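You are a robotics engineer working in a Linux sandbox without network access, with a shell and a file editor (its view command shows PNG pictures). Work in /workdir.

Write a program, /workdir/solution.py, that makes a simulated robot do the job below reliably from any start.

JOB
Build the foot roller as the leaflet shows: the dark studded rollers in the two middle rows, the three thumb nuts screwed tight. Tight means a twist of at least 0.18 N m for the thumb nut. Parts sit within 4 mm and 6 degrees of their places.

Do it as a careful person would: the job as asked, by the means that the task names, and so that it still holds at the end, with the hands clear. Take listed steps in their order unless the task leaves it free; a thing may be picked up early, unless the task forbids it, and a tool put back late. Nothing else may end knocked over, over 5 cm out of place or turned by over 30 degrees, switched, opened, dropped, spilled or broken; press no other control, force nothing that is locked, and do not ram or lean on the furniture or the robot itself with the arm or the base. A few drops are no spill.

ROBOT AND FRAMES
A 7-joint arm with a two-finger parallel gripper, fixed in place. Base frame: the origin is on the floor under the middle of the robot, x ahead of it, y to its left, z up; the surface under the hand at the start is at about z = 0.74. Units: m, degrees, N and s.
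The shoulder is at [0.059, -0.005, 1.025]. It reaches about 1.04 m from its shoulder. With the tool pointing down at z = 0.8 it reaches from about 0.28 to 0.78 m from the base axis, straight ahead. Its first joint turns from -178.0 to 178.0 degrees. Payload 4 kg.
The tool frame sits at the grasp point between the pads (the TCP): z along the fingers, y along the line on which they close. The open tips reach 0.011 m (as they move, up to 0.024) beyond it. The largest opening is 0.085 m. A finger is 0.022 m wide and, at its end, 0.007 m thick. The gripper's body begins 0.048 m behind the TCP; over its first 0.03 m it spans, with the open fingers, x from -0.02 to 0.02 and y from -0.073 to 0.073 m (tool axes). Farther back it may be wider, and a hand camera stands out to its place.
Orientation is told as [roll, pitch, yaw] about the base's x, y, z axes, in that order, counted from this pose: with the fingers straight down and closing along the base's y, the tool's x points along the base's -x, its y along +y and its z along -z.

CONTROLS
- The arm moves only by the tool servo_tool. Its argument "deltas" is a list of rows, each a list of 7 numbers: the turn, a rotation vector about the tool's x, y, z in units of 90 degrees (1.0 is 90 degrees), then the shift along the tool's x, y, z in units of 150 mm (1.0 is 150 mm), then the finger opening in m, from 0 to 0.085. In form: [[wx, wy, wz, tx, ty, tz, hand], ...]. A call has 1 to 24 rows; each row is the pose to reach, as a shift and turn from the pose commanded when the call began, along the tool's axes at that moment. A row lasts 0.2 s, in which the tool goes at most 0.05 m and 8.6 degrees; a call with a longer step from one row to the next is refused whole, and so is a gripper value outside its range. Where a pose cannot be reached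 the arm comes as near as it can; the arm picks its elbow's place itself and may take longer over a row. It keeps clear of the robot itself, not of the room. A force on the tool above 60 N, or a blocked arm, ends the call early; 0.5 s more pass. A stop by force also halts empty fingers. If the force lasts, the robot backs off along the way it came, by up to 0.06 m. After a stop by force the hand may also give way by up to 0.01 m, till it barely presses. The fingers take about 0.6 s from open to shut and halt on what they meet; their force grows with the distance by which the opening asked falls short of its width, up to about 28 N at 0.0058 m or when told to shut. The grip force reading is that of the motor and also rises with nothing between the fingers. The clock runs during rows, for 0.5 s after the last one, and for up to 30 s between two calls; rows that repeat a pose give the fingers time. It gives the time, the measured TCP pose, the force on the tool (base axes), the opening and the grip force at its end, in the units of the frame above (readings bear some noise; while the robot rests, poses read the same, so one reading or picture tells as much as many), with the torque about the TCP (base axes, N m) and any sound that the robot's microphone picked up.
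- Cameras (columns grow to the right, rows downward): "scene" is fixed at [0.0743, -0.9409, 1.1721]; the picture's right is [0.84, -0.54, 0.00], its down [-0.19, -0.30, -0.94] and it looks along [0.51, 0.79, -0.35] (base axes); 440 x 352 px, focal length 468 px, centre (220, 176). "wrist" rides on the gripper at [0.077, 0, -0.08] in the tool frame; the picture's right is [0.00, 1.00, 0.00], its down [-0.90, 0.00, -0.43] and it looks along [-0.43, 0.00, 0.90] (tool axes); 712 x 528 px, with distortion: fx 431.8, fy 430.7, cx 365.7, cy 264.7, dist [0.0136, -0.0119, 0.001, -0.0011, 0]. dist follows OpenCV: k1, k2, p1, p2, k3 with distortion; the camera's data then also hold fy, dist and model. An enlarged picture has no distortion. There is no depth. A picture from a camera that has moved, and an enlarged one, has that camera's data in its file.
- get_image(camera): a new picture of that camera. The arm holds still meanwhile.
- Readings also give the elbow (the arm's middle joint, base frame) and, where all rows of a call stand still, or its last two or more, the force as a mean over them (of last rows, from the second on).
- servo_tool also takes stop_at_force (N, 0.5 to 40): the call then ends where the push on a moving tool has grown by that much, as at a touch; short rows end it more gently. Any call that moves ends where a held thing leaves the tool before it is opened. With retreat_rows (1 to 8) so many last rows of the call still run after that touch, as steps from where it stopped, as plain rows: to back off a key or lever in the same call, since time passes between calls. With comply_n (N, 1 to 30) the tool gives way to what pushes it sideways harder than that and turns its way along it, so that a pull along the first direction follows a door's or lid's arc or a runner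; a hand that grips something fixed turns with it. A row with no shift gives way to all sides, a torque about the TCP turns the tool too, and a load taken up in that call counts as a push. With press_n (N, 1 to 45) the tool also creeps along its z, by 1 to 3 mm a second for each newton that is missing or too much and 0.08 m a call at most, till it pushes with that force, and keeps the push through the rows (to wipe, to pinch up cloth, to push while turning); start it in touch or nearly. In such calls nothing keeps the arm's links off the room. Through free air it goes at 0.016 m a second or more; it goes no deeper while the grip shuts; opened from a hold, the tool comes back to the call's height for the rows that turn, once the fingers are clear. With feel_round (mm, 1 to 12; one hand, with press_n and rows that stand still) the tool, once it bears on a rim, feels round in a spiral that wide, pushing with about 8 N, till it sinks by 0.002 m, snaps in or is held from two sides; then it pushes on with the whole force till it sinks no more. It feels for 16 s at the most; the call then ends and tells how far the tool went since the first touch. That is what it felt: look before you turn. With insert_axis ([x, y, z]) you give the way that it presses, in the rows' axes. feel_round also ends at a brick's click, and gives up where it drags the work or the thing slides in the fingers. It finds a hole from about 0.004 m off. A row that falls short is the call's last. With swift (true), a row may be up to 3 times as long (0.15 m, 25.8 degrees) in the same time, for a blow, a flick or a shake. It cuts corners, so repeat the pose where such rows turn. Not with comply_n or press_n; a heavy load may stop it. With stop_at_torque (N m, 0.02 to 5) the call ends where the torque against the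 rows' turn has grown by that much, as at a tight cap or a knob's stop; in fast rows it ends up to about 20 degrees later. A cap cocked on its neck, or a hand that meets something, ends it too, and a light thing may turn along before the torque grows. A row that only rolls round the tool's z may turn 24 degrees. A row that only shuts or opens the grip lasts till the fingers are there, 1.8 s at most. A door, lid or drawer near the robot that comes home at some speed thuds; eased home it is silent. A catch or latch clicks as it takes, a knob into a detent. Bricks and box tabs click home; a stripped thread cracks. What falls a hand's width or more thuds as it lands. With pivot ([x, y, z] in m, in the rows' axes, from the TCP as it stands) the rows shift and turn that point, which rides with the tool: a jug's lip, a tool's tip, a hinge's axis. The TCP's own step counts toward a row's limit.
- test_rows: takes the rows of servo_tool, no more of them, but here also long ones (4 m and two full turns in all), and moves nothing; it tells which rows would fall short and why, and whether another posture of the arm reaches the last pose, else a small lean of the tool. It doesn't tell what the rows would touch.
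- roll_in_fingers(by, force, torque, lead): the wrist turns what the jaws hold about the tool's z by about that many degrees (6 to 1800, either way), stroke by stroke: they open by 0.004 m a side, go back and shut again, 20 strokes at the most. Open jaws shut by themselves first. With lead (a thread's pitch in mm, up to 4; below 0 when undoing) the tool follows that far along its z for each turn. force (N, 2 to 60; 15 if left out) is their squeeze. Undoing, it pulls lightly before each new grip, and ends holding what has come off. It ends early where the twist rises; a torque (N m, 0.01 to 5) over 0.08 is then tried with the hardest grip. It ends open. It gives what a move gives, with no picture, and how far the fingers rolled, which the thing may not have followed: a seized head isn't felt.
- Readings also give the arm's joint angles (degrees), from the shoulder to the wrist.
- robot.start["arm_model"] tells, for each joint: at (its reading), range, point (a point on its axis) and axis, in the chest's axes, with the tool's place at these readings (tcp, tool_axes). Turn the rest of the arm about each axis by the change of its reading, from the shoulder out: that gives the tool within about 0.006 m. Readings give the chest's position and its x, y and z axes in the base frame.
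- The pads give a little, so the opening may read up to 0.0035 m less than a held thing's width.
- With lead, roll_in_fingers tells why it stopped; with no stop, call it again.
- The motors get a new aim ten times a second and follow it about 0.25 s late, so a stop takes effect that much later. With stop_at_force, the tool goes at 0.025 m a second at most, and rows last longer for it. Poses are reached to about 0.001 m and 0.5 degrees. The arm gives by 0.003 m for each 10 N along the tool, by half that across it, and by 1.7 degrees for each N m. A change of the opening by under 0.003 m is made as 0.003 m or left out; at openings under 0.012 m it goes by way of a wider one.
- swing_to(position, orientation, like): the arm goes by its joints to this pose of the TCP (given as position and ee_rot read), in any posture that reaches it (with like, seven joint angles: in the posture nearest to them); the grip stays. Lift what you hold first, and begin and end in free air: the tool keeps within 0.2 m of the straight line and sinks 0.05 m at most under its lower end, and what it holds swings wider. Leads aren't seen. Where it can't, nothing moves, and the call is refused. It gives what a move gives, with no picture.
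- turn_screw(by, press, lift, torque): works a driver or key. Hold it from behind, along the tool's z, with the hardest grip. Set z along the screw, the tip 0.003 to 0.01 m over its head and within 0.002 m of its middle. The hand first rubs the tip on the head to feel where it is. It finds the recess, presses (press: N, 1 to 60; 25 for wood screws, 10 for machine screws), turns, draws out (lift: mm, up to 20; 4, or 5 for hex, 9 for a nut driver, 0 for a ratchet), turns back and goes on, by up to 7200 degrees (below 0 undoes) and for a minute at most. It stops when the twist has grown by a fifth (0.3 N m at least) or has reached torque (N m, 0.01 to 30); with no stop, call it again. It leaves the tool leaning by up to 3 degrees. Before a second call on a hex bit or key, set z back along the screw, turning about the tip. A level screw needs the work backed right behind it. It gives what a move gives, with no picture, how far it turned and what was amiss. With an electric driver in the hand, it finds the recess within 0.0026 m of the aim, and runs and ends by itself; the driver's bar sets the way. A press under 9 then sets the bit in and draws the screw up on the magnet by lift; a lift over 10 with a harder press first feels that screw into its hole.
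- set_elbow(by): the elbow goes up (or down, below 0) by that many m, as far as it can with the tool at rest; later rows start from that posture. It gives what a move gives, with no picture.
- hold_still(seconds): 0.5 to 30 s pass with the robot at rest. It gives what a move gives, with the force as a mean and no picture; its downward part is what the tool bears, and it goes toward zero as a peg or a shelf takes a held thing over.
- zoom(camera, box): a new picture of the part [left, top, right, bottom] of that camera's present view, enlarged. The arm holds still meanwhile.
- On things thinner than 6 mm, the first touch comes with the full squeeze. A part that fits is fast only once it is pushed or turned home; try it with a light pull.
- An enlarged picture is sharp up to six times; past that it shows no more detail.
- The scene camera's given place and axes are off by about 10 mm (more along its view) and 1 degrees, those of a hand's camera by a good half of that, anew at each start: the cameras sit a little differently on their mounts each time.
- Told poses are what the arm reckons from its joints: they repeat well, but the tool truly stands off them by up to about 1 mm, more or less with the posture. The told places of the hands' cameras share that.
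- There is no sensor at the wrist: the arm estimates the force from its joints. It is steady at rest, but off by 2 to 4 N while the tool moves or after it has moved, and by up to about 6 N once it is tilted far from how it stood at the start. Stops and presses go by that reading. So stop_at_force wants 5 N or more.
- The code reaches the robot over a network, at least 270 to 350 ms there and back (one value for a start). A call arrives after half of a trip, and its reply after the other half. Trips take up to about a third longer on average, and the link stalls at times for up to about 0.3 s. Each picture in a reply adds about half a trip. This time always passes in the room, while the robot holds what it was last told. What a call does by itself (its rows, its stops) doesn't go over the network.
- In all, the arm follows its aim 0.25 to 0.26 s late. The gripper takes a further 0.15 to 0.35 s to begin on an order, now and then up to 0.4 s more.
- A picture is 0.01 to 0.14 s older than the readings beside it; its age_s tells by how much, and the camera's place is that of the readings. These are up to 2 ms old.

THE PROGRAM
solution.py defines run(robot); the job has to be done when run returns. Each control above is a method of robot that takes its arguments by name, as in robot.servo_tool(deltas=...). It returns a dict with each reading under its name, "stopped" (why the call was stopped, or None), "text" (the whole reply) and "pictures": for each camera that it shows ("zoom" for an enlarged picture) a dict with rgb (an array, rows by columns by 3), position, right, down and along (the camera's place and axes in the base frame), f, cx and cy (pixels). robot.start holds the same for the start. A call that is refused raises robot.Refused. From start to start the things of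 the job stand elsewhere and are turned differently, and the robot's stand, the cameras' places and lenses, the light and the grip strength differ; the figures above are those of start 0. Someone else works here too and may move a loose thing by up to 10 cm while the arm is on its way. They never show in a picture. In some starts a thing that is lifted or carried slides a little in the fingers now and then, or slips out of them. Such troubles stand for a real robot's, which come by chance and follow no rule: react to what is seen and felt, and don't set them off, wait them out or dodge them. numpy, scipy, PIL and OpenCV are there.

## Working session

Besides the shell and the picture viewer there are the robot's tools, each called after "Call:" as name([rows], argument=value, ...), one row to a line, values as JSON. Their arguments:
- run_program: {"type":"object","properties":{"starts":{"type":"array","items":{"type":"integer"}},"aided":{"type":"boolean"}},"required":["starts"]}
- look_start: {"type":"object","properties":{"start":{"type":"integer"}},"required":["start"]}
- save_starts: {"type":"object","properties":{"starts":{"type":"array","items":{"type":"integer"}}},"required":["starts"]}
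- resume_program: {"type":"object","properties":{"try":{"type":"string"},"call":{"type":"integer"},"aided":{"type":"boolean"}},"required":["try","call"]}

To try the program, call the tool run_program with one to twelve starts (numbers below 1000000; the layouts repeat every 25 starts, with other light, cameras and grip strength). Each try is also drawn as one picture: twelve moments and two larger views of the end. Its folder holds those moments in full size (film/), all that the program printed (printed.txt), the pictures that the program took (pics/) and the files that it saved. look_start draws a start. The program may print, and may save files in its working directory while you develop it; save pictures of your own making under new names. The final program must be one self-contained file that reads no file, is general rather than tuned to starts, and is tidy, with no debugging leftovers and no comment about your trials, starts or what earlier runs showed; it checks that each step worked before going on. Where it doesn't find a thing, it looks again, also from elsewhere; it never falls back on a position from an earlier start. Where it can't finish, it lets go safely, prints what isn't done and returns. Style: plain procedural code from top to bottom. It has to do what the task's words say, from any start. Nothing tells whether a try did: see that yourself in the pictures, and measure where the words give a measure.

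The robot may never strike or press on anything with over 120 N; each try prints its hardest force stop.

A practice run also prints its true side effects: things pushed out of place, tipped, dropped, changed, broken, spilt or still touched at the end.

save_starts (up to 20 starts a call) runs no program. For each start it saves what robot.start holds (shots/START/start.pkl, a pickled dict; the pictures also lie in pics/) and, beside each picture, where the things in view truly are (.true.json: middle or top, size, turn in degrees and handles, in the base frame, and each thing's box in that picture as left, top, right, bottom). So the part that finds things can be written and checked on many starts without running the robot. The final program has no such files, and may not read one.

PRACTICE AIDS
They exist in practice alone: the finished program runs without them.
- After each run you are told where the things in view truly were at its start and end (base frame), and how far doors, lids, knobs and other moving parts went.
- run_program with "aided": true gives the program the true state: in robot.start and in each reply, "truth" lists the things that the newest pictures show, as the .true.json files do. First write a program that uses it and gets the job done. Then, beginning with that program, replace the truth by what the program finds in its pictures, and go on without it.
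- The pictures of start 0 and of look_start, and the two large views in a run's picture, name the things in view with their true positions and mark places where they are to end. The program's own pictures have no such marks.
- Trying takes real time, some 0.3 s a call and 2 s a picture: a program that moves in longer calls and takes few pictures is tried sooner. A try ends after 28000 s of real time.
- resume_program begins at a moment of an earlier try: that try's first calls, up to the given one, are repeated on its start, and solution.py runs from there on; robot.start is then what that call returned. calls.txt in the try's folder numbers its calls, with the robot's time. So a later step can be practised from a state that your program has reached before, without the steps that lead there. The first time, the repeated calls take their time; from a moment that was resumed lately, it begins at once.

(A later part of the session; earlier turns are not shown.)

```bash
cd /workdir; ls; ls src src_v1 tmp; wc -l src/*.py; cat src/p1*.py src/p2*.py
```

```text
pics
runs
shots
solution.py
src
src_v1
start0
tmp
src:
c1.py
dev.py
e1.py
e2.py
e3.py
e4.py
explib.py
p1_base.py
p2_shapes.py
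p3_see.py
p4_room.py
p5_find.py
p6_steps.py

src_v1:
c1.py
dev.py
e1.py
e2.py
e3.py
e4.py
explib.py
p1_base.py
p2_shapes.py
p3_see.py
p4_room.py
p5_find.py
p6_steps.py

tmp:
a.png
b.png
ba0.py
build.sh
col.py
cs0.pkl
cs1.pkl
ed.py
ef.py
f1.py
f2.py
fit0.py
geo.py
lay.py
lf.py
lg.sh
mont.py
mounts.pkl
off.py
outl.py
r1.py
scenes.png
t1.py
t2.py
t3.py
t4.py
t5.py
t6.py
t7.py
t8.py
t9.py
wrists.png
   17 src/c1.py
   71 src/dev.py
   22 src/e1.py
   51 src/e2.py
   23 src/e3.py
   30 src/e4.py
   63 src/explib.py
  211 src/p1_base.py
  209 src/p2_shapes.py
  199 src/p3_see.py
  178 src/p4_room.py
  256 src/p5_find.py
  209 src/p6_steps.py
 1539 total
"""Builds the foot roller: studded rollers, ribbed rollers, cover rails, thumb nuts.

Every part is found by fitting its outline to wrist pictures: where it lies, again just before it is
gripped, in the fingers above its place, and once more after it has been let go.
Lengths are in m and angles in degrees. A pose is a 4 x 4 matrix in the base frame.
"""
from functools import cache
from itertools import product
from types import SimpleNamespace

import cv2
import numpy as np
from numpy.linalg import inv, norm
from scipy import fft
from scipy.optimize import least_squares
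from scipy.spatial.transform import Rotation

X, Y, Z = np.eye(3)

# The robot.
FINGERS_DOWN = np.diag([-1.0, 1.0, -1.0])
SHOULDER = np.array([0.06, 0.0, 1.025])
WRIST_TO_TCP, FULL_REACH, EASY_REACH, NEAREST_WRIST = 0.3095, 0.729, 0.69, 0.28
TIP, PAD, OPEN = 0.024, 0.011, 0.085

# The frame: x runs along its three walls, z up from the table.
TABLE = 0.74
WALL_Y, WALL_HALF, WALL_END, WALL_TOP, FLOOR_TOP = 0.119, 0.012, 0.111, 0.039, 0.0148
WALLS, ROWS, HOLES = (-WALL_Y, 0.0, WALL_Y), (-0.078, -0.026, 0.026, 0.078), (-0.1, 0.0, 0.1)
NOTCH_HALF, NOTCH_MOUTH, NOTCH_BLIND, LIP_Z = 0.0046, 0.0062, 0.0148, 0.0378
AXLE_Z, DOWEL_TOP, STUD_TOP = 0.033, 0.049, 0.069

# The other things, each about its middle, with x along its length.
HALF = {"studded": (0.046, 0.016, 0.016), "ribbed": (0.046, 0.016, 0.016), "rail": (0.111, 0.009, 0.01),
        "nut": (0.013, 0.013, 0.0085), "frame": (WALL_END, WALL_Y + WALL_HALF, WALL_TOP)}
ROLLERS = ("studded", "ribbed")
PIN, PIN_END, END_RIM, FLANGE = 0.0035, 0.054, 0.014, 0.0435
RIB_PITCH, RIB_GROOVE, BEAD_PITCH, BEAD_GROOVE, BEAD_TOP = 0.01229, 0.003, 0.01215, 0.0014, 0.0156
BORE, BORE_Z = 0.0036, 0.0085
NUT_FACE, KNURL, KNURL_Z, COLLAR, COLLAR_Z = 0.0115, 0.0128, (-0.0037, 0.007), 0.0075, (-0.0085, -0.0055)
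TRAY_FLOOR, TRAY_CLEATS, TRAY_TOP, TRAY_RIM = 0.006, 0.012, 0.016, 0.005
FOOT_X, FOOT_Y, BOARD_Z, BOARD_LENGTH, BOARD_LEAN = 0.0965, 0.21, 0.0085, 0.296, 30
NUT_TRAVEL, NUT_LEAD, NUT_TORQUE = 0.006, 1.0, 0.27

# Colours beside the table's: bounds of log(red / green), log(green / blue) and log(green).
TINTS = {"studded": ((0.04, -0.3, -3), (0.42, 0.25, -0.55)), "ribbed": ((-0.1, -0.03, -0.75), (0.1, 0.2, 1)),
         "rail": ((0.33, -0.4, -3), (2, 0.3, 1)), "nut": ((-0.1, 0.33, -1.3), (0.4, 3, 1)),
         "tray": ((-2, -0.02, -2), (-0.13, 0.4, 1)), "frame": ((0.05, 0.08, -1.2), (0.25, 0.33, 1))}
FAINT, EDGE_NOISE, VIEW_DISTANCE = 0.025, 1.5, 0.23
LEVEL_SPREAD = (0.003, 0.003, 0.001, 0.5, 0.5, 3)
FREE_SPREAD = {"studded": (0.003, 0.003, 0.003, 0.1, 5, 5), "ribbed": (0.003, 0.003, 0.003, 0.1, 5, 5),
               "rail": (0.003, 0.003, 0.003, 10, 3, 3), "nut": (0.003, 0.003, 0.003, 20, 20, 0.1)}

# How each part is taken: its width, the opening round it, how far below its middle the fingertips go, and the
# height over its seat to look from; then the leans of the hand along it and the shifts of the grip, best first.
ROLLER_GRIP = SimpleNamespace(width=0.031, opening=0.042, depth=0.006, hover=0.028, pitches=(0, 15, -15, 30, 45),
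                              alongs=(0, -0.024, 0.024), asides=(0,), highers=(0, 0.0015, 0.003))
RAIL_GRIP = SimpleNamespace(width=0.018, opening=0.029, depth=0.005, hover=0.04, pitches=(20, 10, 0, 30, 40, 50),
                            alongs=(0, -0.026, 0.026, -0.052, 0.052), asides=(0,), highers=(0, 0.003, 0.006))
NUT_GRIP = SimpleNamespace(width=0.0256, opening=0.036, depth=0.004, hover=0.024, pitches=range(0, 68, 2),
                           alongs=(0, -0.005), asides=(0, -0.012, 0.012, -0.026, 0.026),
                           highers=(0, 0.002, 0.0035, 0.005, 0.0072))
GRIPS = {"studded": ROLLER_GRIP, "ribbed": ROLLER_GRIP, "rail": RAIL_GRIP, "nut": NUT_GRIP}
LOOK_UP, PRESS, CARRY_Z = 0.03, 0.003, TABLE + 0.085

# The leaflet's steps: each part with its seat in the frame.
STEPS = ([(kind, (x, y, AXLE_Z), 90) for kind, rows in (("studded", ROWS[1:3]), ("ribbed", ROWS[::3]))
          for y in (WALL_Y / 2, -WALL_Y / 2) for x in rows]
         + [("rail", (0, y, WALL_TOP + HALF["rail"][2]), 0) for y in WALLS[::-1]]
         + [("nut", (0, y, WALL_TOP + 2 * HALF["rail"][2] + HALF["nut"][2]), 0) for y in WALLS[::-1]])

# Where to look from: over the table (x, y, lean), and round the frame (x, y, z, yaw, lean, lean's heading).
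OVERVIEW_Z = 1.05
OVERVIEW = [(0.56, -0.1, 32), (0.56, -0.45, 32), (0.66, -0.55, 50), (0.56, 0.25, 32),
            (0.36, 0.25, 25), (0.36, -0.1, 25), (0.36, -0.45, 25)]
ASIDES = (0.0, 0.08, -0.08)
FRAME_VIEWS = [(0, 0, 0.19, 180, 0, 0), (0, -0.03, 0.16, 90, 25, -90), (0, 0, 0.16, 180, 25, 0),
               (0, 0.03, 0.16, 270, 25, 90)]

S = SimpleNamespace()


# ---------------------------------------------------------------- poses

def turn(vector):
    return Rotation.from_rotvec(vector, degrees=True).as_matrix()


def pose(place=(0, 0, 0), axes=np.eye(3)):
    result = np.eye(4)
    result[:3, :3], result[:3, 3] = axes, place
    return result


def small_move(change):
    """The pose for a shift followed by a rotation vector in radians."""
    return pose(change[:3], cv2.Rodrigues(np.array(change[3:], float))[0])


def carry(frame, points):
    return np.asarray(points) @ frame[:3, :3].T + frame[:3, 3]


def shifted(frame, by):
    return pose(frame[:3, 3] + by, frame[:3, :3])


def gap(a, b):
    """Distance and angle between two poses."""
    return norm(a[:3, 3] - b[:3, 3]), np.degrees(Rotation.from_matrix(a[:3, :3].T @ b[:3, :3]).magnitude())


def near(a, b, distance, angle):
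    return gap(a, b)[0] < distance and gap(a, b)[1] < angle


def heading(vector):
    return np.degrees(np.arctan2(vector[..., 1], vector[..., 0]))


def nearest_angle(angle, to):
    return to + (angle - to + 180) % 360 - 180


def attitude(yaw, lean=0.0, toward=0.0):
    """Tool axes: turned by yaw, then with the fingers leaning toward a heading."""
    return turn(turn(toward * Z) @ -Y * lean) @ turn(yaw * Z) @ FINGERS_DOWN


def yaw_and_lean(axes):
    """Splits tool axes into a yaw and the rotation vector of their lean."""
    hinge = np.cross(-Z, axes[:, 2])
    lean = hinge / max(norm(hinge), 1e-9) * np.degrees(np.arctan2(norm(hinge), -axes[2, 2]))
    return heading((turn(-lean) @ axes @ FINGERS_DOWN)[:, 0]), lean


def easy_yaw(place):
    """The yaw at which the last joint stands in the middle of its range."""
    return 180 + heading(place - SHOULDER)


def stretch(tool):
    """The wrist's distance from the shoulder, for one or many poses of the tool."""
    return norm(tool[..., :3, 3] - WRIST_TO_TCP * tool[..., :3, 2] - SHOULDER, axis=-1)


# ---------------------------------------------------------------- moving

def read(reply, turned=0.0):
    """Notes the readings. The yaw is counted on past a full turn, as the wrist is wound."""
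    axes = Rotation.from_euler("xyz", reply["ee_rot"], degrees=True).as_matrix() @ FINGERS_DOWN
    S.tool = pose(reply["position"], axes)
    S.yaw = nearest_angle(yaw_and_lean(axes)[0], S.yaw + turned)
    S.width = reply["gripper_width"]
    S.joints = np.array(reply["joint angles"])
    return reply


def line_to(start, goal, yaw, step):
    """Poses on the straight way to the goal, turning within the last joint's range, and the yaw at the end."""
    lean = yaw_and_lean(start[:3, :3])[1]
    end_yaw, end_lean = yaw_and_lean(goal[:3, :3])
    end_yaw = nearest_angle(end_yaw, yaw if gap(start, goal)[1] < 20 else easy_yaw(goal[:3, 3]))
    count = int(np.ceil(0.01 + max(gap(start, goal)[0] / step, (abs(end_yaw - yaw) + norm(end_lean - lean)) / 7)))
    shares = np.arange(1, count + 1) / count
    if count > 2:
        shares = np.r_[0.4, np.arange(1, count), count - 0.4, count] / count
    return [pose(start[:3, 3] + s * (goal[:3, 3] - start[:3, 3]),
                 turn(lean + s * (end_lean - lean)) @ attitude(yaw + s * (end_yaw - yaw))) for s in shares], end_yaw


def move(goal, step=0.04, touch=None):
    """Goes straight to the goal, or till a touch of that force. Tells whether nothing stopped it."""
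    way = line_to(S.tool, goal, S.yaw, step)[0] + [goal]
    limit = {"stop_at_force": touch} if touch else {}
    aim = S.tool
    for first in range(0, len(way), 22):
        rows = []
        for row in way[first:first + 22]:
            delta = inv(aim) @ row
            rotation = Rotation.from_matrix(delta[:3, :3]).as_rotvec(degrees=True)
            rows.append(np.r_[rotation / 90, delta[:3, 3] / 0.15, S.opening].tolist())
        if read(S.robot.servo_tool(deltas=rows, **limit))["stopped"]:
            return False
        aim = row
    return True


def align(goal):
    """Goes to the goal and takes out what error is left."""
    for _ in range(4):
        distance, angle = gap(S.tool, goal)
        if distance < 0.0004 and angle < 0.2:
            break
        if not move(goal, step=0.025):
            return False
    return gap(S.tool, goal)[0] < 0.002


def set_fingers(opening):
    if opening != S.opening:
        S.opening = float(opening)
        read(S.robot.servo_tool(deltas=[[0, 0, 0, 0, 0, 0, S.opening]]))


def swing(goal):
    """Goes to a goal high over the table with the elbow up and the wrist unwound."""
    like = [-heading(goal[:3, 3] - SHOULDER), 25, 0, 80, 0, 45, 0]
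    orientation = Rotation.from_matrix(goal[:3, :3] @ FINGERS_DOWN).as_euler("xyz", degrees=True)
    S.yaw = easy_yaw(goal[:3, 3])
    read(S.robot.swing_to(position=goal[:3, 3].tolist(), orientation=orientation.tolist(), like=like))

# ---------------------------------------------------------------- shapes

def thing(kind, place):
    return SimpleNamespace(kind=kind, place=place, solids=solids(kind))


def teeth():
    """The stretches of a wall between its notches."""
    cuts = [-WALL_END] + [row + side * NOTCH_MOUTH for row in ROWS for side in (-1, 1)] + [WALL_END]
    return list(zip(cuts[::2], cuts[1::2]))


def box(xs, ys, zs, axis=None):
    """A solid between these bounds; with an axis, the cylinder within them."""
    bounds = np.sort([xs, ys, zs])
    return pose(bounds.mean(1)), (bounds[:, 1] - bounds[:, 0]) / 2, axis


def about(half, middle=0.0):
    return middle - half, middle + half


@cache
def solids(kind):
    if kind == "frame":
        found = [box(about(WALL_END), about(WALL_Y), (0, FLOOR_TOP))]
        for y in WALLS:
            found.append(box(about(WALL_END), about(WALL_HALF, y), (0, AXLE_Z - PIN)))
            found += [box(xs, about(WALL_HALF, y), (0, WALL_TOP)) for xs in teeth()]
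            found += [box(about(0.003, x), about(0.003, y), (WALL_TOP, top), 2)
                      for x, top in zip(HOLES, (DOWEL_TOP, STUD_TOP, DOWEL_TOP))]
        return found
    if kind == "leaflet":
        board = pose([-FOOT_X, 0, BOARD_Z], turn(BOARD_LEAN * Y)) @ pose([0.005, 0, BOARD_LENGTH / 2])
        return [(board, np.array([0.005, FOOT_Y, BOARD_LENGTH / 2]), None),
                box(about(FOOT_X), about(FOOT_Y), (0, 0.002)), box((0, FOOT_X), about(FOOT_Y - 0.03), (0, 0.15))]
    x, y, z = HALF[kind]
    if kind in ROLLERS:
        return [box(about(x), about(y), about(z), 0), box(about(PIN_END), about(PIN), about(PIN), 0)]
    return [box(about(x), about(y), about(z), 2 if kind == "nut" else None)]


def tray(place, x, y):
    """A tray of these half sizes; its floor counts as filled up to the cleats on it."""
    found = [box(about(x), about(y), (0, TRAY_CLEATS))]
    for side in (-1, 1):
        found += [box((side * x, side * (x - TRAY_RIM)), about(y), (0, TRAY_TOP)),
                  box(about(x), (side * y, side * (y - TRAY_RIM)), (0, TRAY_TOP))]
    return SimpleNamespace(kind="tray", place=place, solids=found, half=np.array([x, y]))


def link(start, end, half_width):
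    """A bar of the finger's linkage between two pivots in the tool's y-z plane."""
    span = np.subtract(end, start)
    place = pose([0, *np.add(start, end) / 2], turn(heading(span) * X))
    return place, np.array([half_width, norm(span) / 2 + 0.005, 0.0065]), None


@cache
def finger_solids(opening):
    """The pads and the links that carry them, in the tool frame."""
    y = opening / 2
    swung = np.arccos((y - 0.0055) / 0.0575)
    z = 0.0575 * np.sin(swung) - 0.078
    elbow = np.array([0.0306, -0.0835]) + 0.0317 * np.array([np.cos(swung - 0.99), np.sin(swung - 0.99)])
    found = []
    for side in (-1, 1):
        flip = np.array([side, 1])
        knuckle, wrist = flip * (y + 0.0077, z), flip * (y + 0.0257, z - 0.0065)
        found += [box(about(PAD), (side * y, side * (y + 0.008)), (z + 0.028, TIP)),
                  box(about(PAD), (side * y, side * (y + 0.014)), (z, z + 0.028)),
                  link(knuckle, wrist, 0.014), link(wrist, flip * elbow, 0.009),
                  link(knuckle, flip * (0.0132, -0.0775), 0.0195)]
    return found


def hand_solids(opening):
    """The fingers, the palm, the wrist and what is fixed to it, in the tool frame."""
    return finger_solids(opening) + [
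        box(about(0.02), about(0.058), (-0.095, -0.068)), box(about(0.038), about(0.038), (-0.17, -0.09), 2),
        box(about(0.047), about(0.047), (-0.36, -0.15), 2), box((0.055, 0.097), about(0.017), (-0.117, -0.073)),
        box((-0.054, -0.03), about(0.018), (-0.117, -0.077)), box((0.03, 0.076), about(0.046), (-0.167, -0.123))]


def placed_solids(things):
    return [(one.place @ place, half, axis) for one in things for place, half, axis in one.solids]


def line(start, end, spacing=0.004):
    """Points along a straight edge, each with the edge's direction."""
    span = np.subtract(end, start)
    count = max(3, round(norm(span) / spacing))
    shares = (np.arange(count)[:, None] + 0.5) / count
    return np.hstack([start + shares * span, np.tile(span / norm(span), (count, 1))])


def arc(middle, u, v, radius, half_angle, count):
    angles = ((np.arange(count)[:, None] + 0.5) / count * 2 - 1) * half_angle
    return np.hstack([middle + radius * (np.cos(angles) * u + np.sin(angles) * v),
                      np.cos(angles) * v - np.sin(angles) * u])


def facing(axis, eye):
    """The eye's distance from an axis, the way toward it and the way across."""
    toward = eye - axis * (eye @ axis) + 1e-9
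    return norm(toward), toward / norm(toward), np.cross(axis, toward / norm(toward))


def drum_edges(axis, ends, radius, eye, count):
    """What is seen of a cylinder: its two sides, the near rim, part of the far one."""
    distance, u, v = facing(axis, eye)
    limb = np.arccos(min(radius / distance, 1))
    edges = []
    for end, outward in zip(ends, (-1, 1)):
        half_angle = np.pi if outward * (eye @ axis - end) > 0 else limb
        edges.append(arc(end * axis, u, v, radius, half_angle, round(count * half_angle / np.pi)))
    for side in (-1, 1) if limb > 0.5 else ():
        offset = radius * (np.cos(limb) * u + side * np.sin(limb) * v)
        edges.append(line(offset + ends[0] * axis, offset + ends[1] * axis, 0.003))
    return edges


def box_edges(half, eye, spacing):
    """The edges that bound a box as the eye sees it."""
    edges = []
    for (along, a, b), side_a, side_b in product(((0, 1, 2), (1, 2, 0), (2, 0, 1)), (-1, 1), (-1, 1)):
        if (side_a * eye[a] > half[a]) != (side_b * eye[b] > half[b]):
            x, y, z = np.diag(half)[[along, a, b]]
            edges.append(line(side_a * y + side_b * z - x, side_a * y + side_b * z + x, spacing))
    return edges


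def roller_edges(kind, eye):
    """A roller's two wavy sides, its end rims and its pins."""
    end, crest, _ = HALF[kind]
    along = np.arange(-end, end + 1e-6, 0.00025)[:, None]
    if kind == "ribbed":
        radius = crest - RIB_GROOVE * abs(np.cos(np.pi * along / RIB_PITCH))
    else:
        radius = BEAD_TOP - BEAD_GROOVE * abs(np.sin(np.pi * along / BEAD_PITCH))
    radius = np.where(abs(along) > FLANGE, np.interp(abs(along), (FLANGE, end), (crest, END_RIM)), radius)
    distance, u, v = facing(X, eye)
    angles = np.radians(np.arange(30, 150, 3))
    scale = distance / (max(distance, 2 * crest) - radius * np.cos(angles))
    xs = np.arange(-end + 0.001, end, 0.001)
    slots = np.rint((eye[0] + (along - eye[0]) * scale - xs[0]) / 0.001).astype(int).clip(-1, len(xs)) + 1
    width = np.zeros(len(xs) + 2)
    np.maximum.at(width, slots, radius * np.sin(angles) * scale)
    width, slope = width[1:-1, None], np.gradient(width[1:-1], 0.001)[:, None]
    edges = [np.hstack([xs[:, None] * X + side * width * v, (X + side * slope * v) / np.hypot(1, slope)])[::2]
             for side in (-1, 1)]
    for side in (-1, 1):
        edges.append(arc(side * end * X, u, v, END_RIM, np.pi, 32) if side * eye[0] > end
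                     else arc(side * FLANGE * X, u, v, crest, 1.3, 16))
        pin = drum_edges(X, sorted([side * end, side * PIN_END]), PIN, eye, 8)
        edges += [pin[side > 0]] + pin[2:]
    return edges


@cache
def frame_edges():
    """The walls' top edges, their feet on the floor and the lips of their notches."""
    edges = []
    for y, side in product(WALLS, (-1, 1)):
        face = y + side * WALL_HALF
        edges += [line([a + 0.001, face, WALL_TOP], [b - 0.001, face, WALL_TOP]) for a, b in teeth()]
        edges.append(line([side * WALL_END, y - WALL_HALF, WALL_TOP], [side * WALL_END, y + WALL_HALF, WALL_TOP]))
        if side * y > 0:
            continue
        edges.append(line([-WALL_END, face, FLOOR_TOP], [WALL_END, face, FLOOR_TOP], 0.01))
        back = face - side * NOTCH_BLIND if y else 0
        for row in ROWS:
            edges += [line([x, face, LIP_Z], [x, back, LIP_Z]) for x in about(NOTCH_HALF, row)]
            if y:
                edges.append(line([row - NOTCH_HALF, back, WALL_TOP], [row + NOTCH_HALF, back, WALL_TOP]))
    for x, side in product(about(WALL_END), (-1, 1)):
        edges.append(line([x, side * WALL_HALF, FLOOR_TOP], [x, side * (WALL_Y - WALL_HALF), FLOOR_TOP], 0.007))
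    return edges


def outline(kind, eye):
    """Edge points with their directions, as seen from an eye; all in the thing's own frame."""
    if kind == "frame":
        edges = list(frame_edges())
        for part in S.built:
            own = outline(part.kind, carry(inv(part.seat), eye))[::1 if part.kind == "rail" else 4]
            edges.append(np.hstack([carry(part.seat, own[:, :3]), own[:, 3:] @ part.seat[:3, :3].T]))
    elif kind in ROLLERS:
        edges = roller_edges(kind, eye)
    elif kind == "nut":
        edges = drum_edges(Z, KNURL_Z, KNURL, eye, 48)
        if eye[2] > 0.2 * norm(eye):
            edges[1] = arc(HALF[kind][2] * Z, X, Y, NUT_FACE, np.pi, 64)
        else:
            edges.append(drum_edges(Z, COLLAR_Z, COLLAR, eye, 32)[0])
        if eye[2] < -0.3 * norm(eye):
            edges.append(arc(COLLAR_Z[0] * Z, X, Y, BORE, np.pi, 24))
    elif kind == "rail":
        edges = box_edges(HALF[kind], eye, 0.004)
        edges += [arc(x * X + np.sign(eye[2]) * BORE_Z * Z, X, Y, BORE, np.pi, 16) for x in HOLES
                  if abs(eye[2]) > 0.6 * abs(eye[1])]
    else:
        slope = BOARD_LENGTH * turn(BOARD_LEAN * Y) @ Z
        edges = [line([-FOOT_X, -FOOT_Y, 0.002], [-FOOT_X, FOOT_Y, 0.002], 0.008)]
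        for y in about(FOOT_Y):
            corner = np.array([-FOOT_X, y, BOARD_Z])
            edges += [line([-FOOT_X, y, 0.002], [FOOT_X, y, 0.002]), line(corner, corner + slope)]
    return np.vstack(edges)
```

```bash
cd /workdir; cat src/p3*.py src/p4*.py
```

```text
# ---------------------------------------------------------------- seeing

def develop(picture):
    """A picture without distortion, with its tints and the lie of its edges."""
    lens = np.array([[picture["f"], 0, picture["cx"]], [0, picture.get("fy", picture["f"]), picture["cy"]], Z])
    maps = cv2.initUndistortRectifyMap(lens, np.array(picture.get("dist", np.zeros(5))), None, lens,
                                       picture["rgb"].shape[1::-1], cv2.CV_32FC1)
    image = cv2.remap(picture["rgb"].astype(np.float32), *maps, cv2.INTER_CUBIC, borderMode=cv2.BORDER_REPLICATE)
    red, green, blue = np.log(cv2.GaussianBlur(image, (0, 0), 1.2).clip(0) + 2).transpose(2, 0, 1)
    image = cv2.GaussianBlur(image, (0, 0), 0.7) / np.median(image)
    return SimpleNamespace(lens=lens, image=image, tints=np.dstack([red - green, green - blue, green]),
                           grain=grain_of(image), tool=S.tool, width=S.width)


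def grain_of(image):
    """For each pixel a complex number: twice the angle of the edge there, and up to 1 for its clearness."""
    slope = (cv2.Sobel(image, cv2.CV_32F, 1, 0) + 1j * cv2.Sobel(image, cv2.CV_32F, 0, 1)) / 8
    energy = (abs(slope) ** 2).sum(2)
    floor = (FAINT * (image.mean(2) + 0.2)) ** 2 + 0.3 * cv2.GaussianBlur(energy, (0, 0), 2.5)
    return -(slope ** 2).sum(2) / (energy + floor)


def look():
    read(S.robot.hold_still(seconds=0.5))
    return develop(S.robot.get_image(camera="wrist")["pictures"]["wrist"])


def eye_of(view):
    return (view.tool @ S.mount)[:3, 3]


def project(view, points):
    rays = carry(inv(view.tool @ S.mount), points) @ view.lens.T
    return rays[..., :2] / np.maximum(rays[..., 2:], 1e-3)


def sample(image, pixels):
    """The image's values at these pixels (rows, columns, 2); zero outside it."""
    pixels = pixels.astype(np.float32)
    if np.iscomplexobj(image):
        return sample(image.real.copy(), pixels) + 1j * sample(image.imag.copy(), pixels)
    return cv2.remap(image, pixels, None, cv2.INTER_LINEAR)


def in_sight(view, points, things):
    """Which points lie within the picture, hidden neither by the fingers nor by these things."""
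    pixels = project(view, points)
    seen = ((pixels > 4) & (pixels < np.array(view.image.shape[1::-1]) - 5)).all(1)
    fingers = [(view.tool @ place, half + S.doubt, None) for place, half, _ in finger_solids(round(view.width, 3))]
    for place, half, axis in fingers + placed_solids(things):
        half = half - 0.0003 if axis is None else half * np.where(np.arange(3) == axis, 0.98, 0.7)
        start = carry(inv(place), points)
        way = carry(inv(place), eye_of(view)) - start + 1e-12
        a, b = (-half - start) / way, (half - start) / way
        enter, leave = np.minimum(a, b).max(1), np.maximum(a, b).min(1)
        seen &= (enter > leave) | (leave < 0) | (enter > 1)
    return seen


def seen_edges(view, kind, place, others):
    """The edges in sight of a thing at that place, in its own frame, and their share of all its edges."""
    edges = outline(kind, carry(inv(place), eye_of(view)))
    own = [] if kind in ("rail", "nut") else [thing(kind, place)]
    if kind == "frame":
        own += [thing(part.kind, place @ part.seat) for part in S.built]
    seen = in_sight(view, carry(place, edges[:, :3]), own + list(others))
    return edges[seen], seen.mean()


def traced(view, edges, places):
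    """Where these edges fall in the picture, for one or many places, and which way they run there."""
    points, ahead = [p @ places[..., :3, :3].swapaxes(-1, -2) + places[..., None, :3, 3]
                     for p in (edges[:, :3], edges[:, :3] + 1e-4 * edges[:, 3:])]
    pixels = project(view, points)
    way = project(view, ahead) - pixels
    return pixels, way / (norm(way, axis=-1, keepdims=True) + 1e-12)


def agreement(view, edges, places, blur=0.0):
    """For each place, how well the picture's edges follow the thing's; 1 at best."""
    pixels, way = traced(view, edges, np.array(places))
    grain = view.grain
    if blur:
        grain = cv2.GaussianBlur(grain.real.copy(), (0, 0), blur) + 1j * cv2.GaussianBlur(grain.imag.copy(), (0, 0), blur)
    return (sample(grain, pixels) * (way[..., 0] - 1j * way[..., 1]) ** 2).real.sum(1) / max(len(edges), 10)


def edge_offsets(view, pixels, way, reach):
    """How far beside each point the picture has an edge of the same direction, and how clear that is."""
    across = way[:, ::-1] * (-1, 1)
    steps = np.arange(-reach - 1, reach + 1.1, 0.5)
    probes = pixels[:, None] + steps[:, None] * across[:, None]
    profile = sum(sample(view.image, probes + k * way[:, None]) for k in (-1, 0, 1)) / 3
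    slope = norm(profile[:, 2:] - profile[:, :-2], axis=2)
    clear = (sample(view.grain, probes[:, 2:-2]) * (way[:, :1] - 1j * way[:, 1:]) ** 2).real.clip(0)
    left, middle, right = slope[:, :-2], slope[:, 1:-1], slope[:, 2:]
    merit = clear * np.sqrt(middle) * ((middle >= left) & (middle > right)) * np.exp(-(steps[2:-2] / reach) ** 2)
    best = np.arange(len(pixels)), merit.argmax(1)
    bend = np.minimum(left - 2 * middle + right, -1e-9)[best]
    offsets = steps[2:-2][best[1]] + (0.25 * (left - right)[best] / bend).clip(-0.25, 0.25)
    return offsets, across, clear[best] * (merit[best] > 0)


def fit(views, kind, guess, spread, others=(), reaches=(6, 4, 3, 2, 2)):
    """Lays a thing's outline on the edges in these pictures.

    The spread tells how far it may be from the guess: along its axes and about them.
    The result has its place, its match with the pictures and the share of it that is in sight.
    """
    spread = np.r_[spread[:3], np.radians(spread[3:])]
    change, place = np.zeros(6), guess
    for reach in reaches:
        sights = [(view, *seen_edges(view, kind, place, others)) for view in views]
        sights = [sight for sight in sights if len(sight[1]) >= 10]
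        nudged = np.array([guess @ small_move(change + 1e-5 * unit) for unit in np.eye(6)])
        stiffness, pull = np.diag(spread ** -2.0), -change / spread ** 2
        for view, edges, _ in sights:
            pixels, way = traced(view, edges, place)
            offsets, across, clear = edge_offsets(view, pixels, way, reach)
            slopes = ((traced(view, edges, nudged)[0] - pixels) * across).sum(2).T / 1e-5
            weighted = slopes.T * clear / (1 + (2.5 * offsets / reach) ** 2) / EDGE_NOISE ** 2
            stiffness, pull = stiffness + weighted @ slopes, pull + weighted @ offsets
        change = change + np.linalg.solve(stiffness, pull)
        place = guess @ small_move(change)
    shares = sum(share for _, _, share in sights)
    match = sum(agreement(view, edges, [place])[0] * share for view, edges, share in sights) / (shares + 1e-9)
    return SimpleNamespace(**vars(thing(kind, place)), match=match, share=shares / len(views))


def around(guess, *moves):
    """All places that these shifts along a thing's axes and turns about them give."""
    moves = np.array(list(product(*moves)))
    changes = np.tile(np.eye(4), (len(moves), 1, 1))
    changes[:, :3, :3], changes[:, :3, 3] = turn(moves[:, 3:]), moves[:, :3]
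    return guess @ changes


def steps_to(limit, step):
    return np.arange(-round(limit / step), round(limit / step) + 1) * step


def best_of(views, kind, places, others=(), blur=1.5):
    """The one of these places at which the thing suits the pictures best. The middle one sets its outline."""
    scores = np.zeros(len(places))
    for view in views:
        edges, share = seen_edges(view, kind, places[len(places) // 2], others)
        for first in range(0, len(places) * (len(edges) >= 10), 10000):
            batch = slice(first, first + 10000)
            scores[batch] += share * agreement(view, edges[::len(edges) // 150 + 1], places[batch], blur)
    return places[scores.argmax() if scores.any() else len(places) // 2]


def tinted(view, kind):
    low, high = TINTS[kind]
    tints = view.tints - S.table_tint
    return ((tints > low) & (tints < high)).all(2).astype(np.float32)


def tint_share(view, one, others=()):
    """How much of a thing has its kind's colour."""
    half = HALF[one.kind]
    points = carry(one.place, np.array(list(product(np.linspace(-0.8, 0.8, 12), steps_to(0.6, 0.3), [0]))) * half)
    points = points[in_sight(view, points, others)]
    return sample(tinted(view, one.kind), project(view, points)[None]).mean() if len(points) else 0.0


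def level_grid(view, middle, span, cell, others):
    """A level grid round a point: its places, their pixels and which of them are in sight."""
    steps = steps_to(span, cell)
    grid = middle + steps[:, None, None] * Y + steps[None, :, None] * X
    free = in_sight(view, grid[::4, ::4].reshape(-1, 3), others).reshape(grid[::4, ::4].shape[:2])
    return grid, project(view, grid), cv2.resize(free.astype(np.float32), grid.shape[:2])


def spot(view, kind, middle, span, cell, others=()):
    """Likely places of things of a kind that lie level, within a span round a point at their height."""
    top = 0 if kind in ROLLERS else HALF[kind][2]
    depth = eye_of(view)[2] - middle[2] - top
    grid, pixels, free = level_grid(view, middle + top * Z, span, cell, others)
    smooth = cv2.GaussianBlur(view.image, (0, 0), 0.35 * cell * view.lens[0, 0] / depth)
    size = (fft.next_fast_len(len(grid) + round(max(HALF[kind]) / cell)),) * 2
    grain = fft.fft2(grain_of(sample(smooth, pixels)) * free, size)
    edges = outline(kind, (depth + top) * Z)
    flat = (edges[:, 0] + 1j * edges[:, 1]) * depth / (depth + top - edges[:, 2]) / cell
    best, best_yaw = np.zeros(grid.shape[:2]), np.zeros(grid.shape[:2])
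    for yaw in np.arange(0, np.pi, np.pi if kind == "nut" else 1.2 * cell / max(HALF[kind])):
        points, way = flat * np.exp(1j * yaw), (edges[:, 3] + 1j * edges[:, 4]) * np.exp(1j * yaw)
        stencil = np.zeros(size, np.complex64)
        np.add.at(stencil, (np.rint(points.imag).astype(int), np.rint(points.real).astype(int)), way ** 2)
        score = fft.ifft2(grain * fft.fft2(stencil).conj()).real[:len(grid), :len(grid)] / len(points)
        best_yaw[score > best] = np.degrees(yaw)
        best = np.maximum(best, score)
    colour = sample(tinted(view, kind), pixels) * free
    best *= cv2.GaussianBlur(colour, (0, 0), min(HALF[kind][:2]) / 2 / cell) > 0.3
    apart = 2 * round(0.008 / cell) + 1
    peaks = np.argwhere((best == cv2.dilate(best, np.ones((apart, apart)))) & (best > 0.1))
    peaks = sorted(map(tuple, peaks), key=lambda peak: -best[peak])
    return [pose(grid[peak] - top * Z, turn(best_yaw[peak] * Z)) for peak in peaks]

# ---------------------------------------------------------------- keeping clear

def built_parts():
    return [thing(part.kind, S.frame.place @ part.seat) for part in S.built]


def surroundings(without=None):
    return [one for one in S.fixtures + [S.frame] + built_parts() + S.loose if one is not without]


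def skin(solid, spacing):
    """Points on a solid's surface."""
    place, half, axis = solid
    points = np.array(list(product(*[np.linspace(-1, 1, int(2 * h / spacing) + 2) for h in half])))
    points = points[abs(points).max(1) == 1]
    if axis is not None:
        across = np.arange(3) != axis
        points[:, across] *= (abs(points[:, across]).max(1) / (norm(points[:, across], axis=1) + 1e-9))[:, None]
    return carry(place, points * half)


@cache
def hand_skin(opening):
    """Points on the hand, each with the room it needs beyond what the fingertips do."""
    found = []
    for solid in hand_solids(opening):
        back = -solid[0][2, 3]
        spacing, margin = (0.004, 0) if back < 0.015 else (0.006, 0.001) if back < 0.12 else (0.016, 0.01)
        points = skin(solid, spacing)
        found.append(np.c_[points, np.full(len(points), margin)])
    return np.vstack(found)


def distances(points, placed):
    """How far each point is from the nearest of these solids, up to 0.05; negative inside one."""
    nearest = np.full(len(points), 0.05)
    low, high = points.min(0) - 0.05, points.max(0) + 0.05
    for place, half, axis in placed:
        extent = abs(place[:3, :3]) @ half
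        if (place[:3, 3] + extent < low).any() or (place[:3, 3] - extent > high).any():
            continue
        local = (points - place[:3, 3]) @ place[:3, :3]
        outside = abs(local) - half
        if axis is not None:
            outside = np.c_[outside[:, axis], norm(np.delete(local, axis, 1), axis=1) - half[1]]
        nearest = np.minimum(nearest, norm(outside.clip(0), axis=1) + outside.max(1).clip(None, 0))
    return nearest


def clearances(points, placed):
    return np.minimum(distances(points, placed), points[:, 2] - TABLE)


def room(tools, points, placed):
    """The least room that these points, riding with the tool, have at any of these poses."""
    return min((clearances(carry(tool, points[:, :3]), placed) - points[:, 3]).min() for tool in tools)


def load_skin():
    """Points on the hand as it is now, and on what it holds."""
    points = hand_skin(round(S.width, 3))
    for solid in placed_solids([S.held] if S.held else []):
        points = np.vstack([points, np.pad(skin(solid, 0.005), ((0, 0), (0, 1)))])
    return points


def upward(tool):
    """The steepest way up that stays between the fingers, for one or many poses of the tool."""
    way = Z - tool[..., :3, 1] * tool[..., 2:3, 1]
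    return way / (norm(way, axis=-1, keepdims=True) + 1e-9)


def raised(tool, by):
    return shifted(tool, by * upward(tool))


def travel(goal, opening=None):
    """Goes to the goal over the top of things and round the leaflet. Tells whether it got there."""
    set_fingers(opening or S.opening)
    points, placed = load_skin(), placed_solids(surroundings())
    ends = [(end, room([end], points, placed)) for end in (S.tool, goal)]
    routes = [[goal]] if near(S.tool, goal, 0.05, 30) else []
    for rise, back in sorted(product((0, 0.02, 0.05, 0.1, 0.2), (0, 0.05, 0.1, 0.2)), key=sum):
        corners = []
        for end in (S.tool, goal):
            over = shifted(end, max(0, CARRY_Z + rise - carry(end, points[:, :3])[:, 2].min()) * Z)
            corners.append([over, shifted(over, -back * end[:3, 2] * (1, 1, 0) - back * X / 2)][:1 + (back > 0)])
        routes.append(corners[0] + corners[1][::-1] + [goal])
    least_lack, best_route = 0.008, None
    for route in routes:
        way, start, yaw = [], S.tool, S.yaw
        for corner in route:
            leg, yaw = line_to(start, corner, yaw, 0.012)
            way, start = way + leg, corner
        lack = max(stretch(np.array(way))) - FULL_REACH
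        for tool in way:
            if lack < least_lack:
                wanted = min(0.012, *[left + 0.1 * gap(end, tool)[0] for end, left in ends])
                lack = max(lack, wanted - room([tool], points, placed))
        if lack < least_lack:
            least_lack, best_route = lack, route
        if lack < 0.001:
            break
    for corner in best_route or []:
        lowering = corner is goal and corner[2, 3] < S.tool[2, 3] - 0.005 and near(corner, S.tool, 0.12, 5)
        if not near(S.tool, corner, 0.002, 1) and not move(corner, 0.02 if S.held else 0.04, 10 * lowering):
            return False
    return near(S.tool, goal, 0.008, 5)


def cheapest(tools, costs, openings, without=None):
    """Of tool poses, each with a cost and an opening, the best that the arm reaches and the hand has room at."""
    wound = abs(nearest_angle(heading(np.cross(tools[:, :3, 1], Z)) - easy_yaw(tools[:, :3, 3]), 0))
    turned = np.degrees(np.arccos((((tools[:, :3, :3] * S.tool[:3, :3]).sum((1, 2)) - 1) / 2).clip(-1, 1)))
    costs = costs + (wound / 130) ** 2 + turned / 120 + 60 * (stretch(tools) - EASY_REACH).clip(0)
    wrists = tools[:, :2, 3] - WRIST_TO_TCP * tools[:, :2, 2]
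    possible = (wound < 140) & (stretch(tools) < FULL_REACH - 0.004) & (norm(wrists, axis=1) > NEAREST_WRIST)
    possible &= tools[:, 2, 2] < -0.35
    tools, costs, openings = tools[possible], costs[possible], openings[possible]
    placed = placed_solids(surroundings(without))
    least = np.full(len(tools), 0.004)
    while len(tools):
        best = (costs + 1500 * (0.004 - least) + 10000 * (0.001 - least).clip(0)).argmin()
        points, lifts = hand_skin(openings[best]), (0, LOOK_UP / 2, LOOK_UP)
        rooms = np.array([clearances(carry(raised(tools[best], lift), points[:, :3]), placed) - points[:, 3]
                          for lift in lifts])
        if rooms.min() > least[best] - 1e-5:
            return SimpleNamespace(tool=tools[best], opening=openings[best])
        # The tightest point of this pose is tried on all others at once.
        lift, point = np.unravel_index(rooms.argmin(), rooms.shape)
        same = openings == openings[best]
        there = tools[same, :3] @ np.r_[points[point, :3], 1] + lifts[lift] * upward(tools[same])
        least[same] = np.minimum(least[same], clearances(there, placed) - points[point, 3])
        tools, costs, openings, least = [values[least > -0.001] for values in (tools, costs, openings, least)]
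    return None


def level_like(place):
    """The same place and length direction, with z as far up as it goes."""
    x = place[:3, 0]
    y = np.cross(Z, x) / norm(np.cross(Z, x))
    return pose(place[:3, 3], np.c_[x, y, np.cross(x, y)])


def turnings(kind):
    """The turns that leave a part as it was."""
    if kind == "nut":
        return np.array([pose(axes=turn(yaw * Z)) for yaw in range(0, 360, 3)])
    spins = steps_to(32, 8) if kind in ROLLERS else [0]
    return np.array([pose(axes=turn(yaw * Z) @ turn(spin * X)) for yaw in (0, 180) for spin in spins])


def sideways_lean(tools):
    return np.degrees(np.arcsin(abs(tools[..., 2, 1]).clip(0, 1)))


def plan_grasp(part):
    """The tool pose and the opening with which to take a part, or None.

    Beside an obstacle the hand may open wider and stand off-centre; the closing finger then draws the part in.
    """
    grip = GRIPS[part.kind]
    bodies = (level_like(part.place) if part.kind in ROLLERS else part.place) @ turnings(part.kind)
    tools, costs, openings = [], [], []
    for pitch, along, aside, higher in product(grip.pitches, grip.alongs, grip.asides, grip.highers):
        height = higher - grip.depth + PAD * (np.cos(np.radians(pitch)) + abs(np.sin(np.radians(pitch))))
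        tools.append(bodies @ pose([along, aside, height], attitude(180, pitch)) @ pose((PAD - TIP) * Z))
        costs.append(abs(pitch - grip.pitches[0]) / 20 + sideways_lean(bodies) / 16
                     + 5 * abs(along) / HALF[part.kind][0] + abs(aside) / 0.005 + higher / 0.0015)
        openings.append(np.full(len(bodies), min(OPEN, grip.opening + 2 * abs(aside))))
    return cheapest(*map(np.concatenate, (tools, costs, openings)), part)


def plan_seating(seat):
    """The tool pose that brings the held part into its seat, or None."""
    tools = seat @ turnings(S.held.kind) @ inv(S.held.place)
    return cheapest(tools, sideways_lean(tools) / 16, np.full(len(tools), GRIPS[S.held.kind].opening))
```

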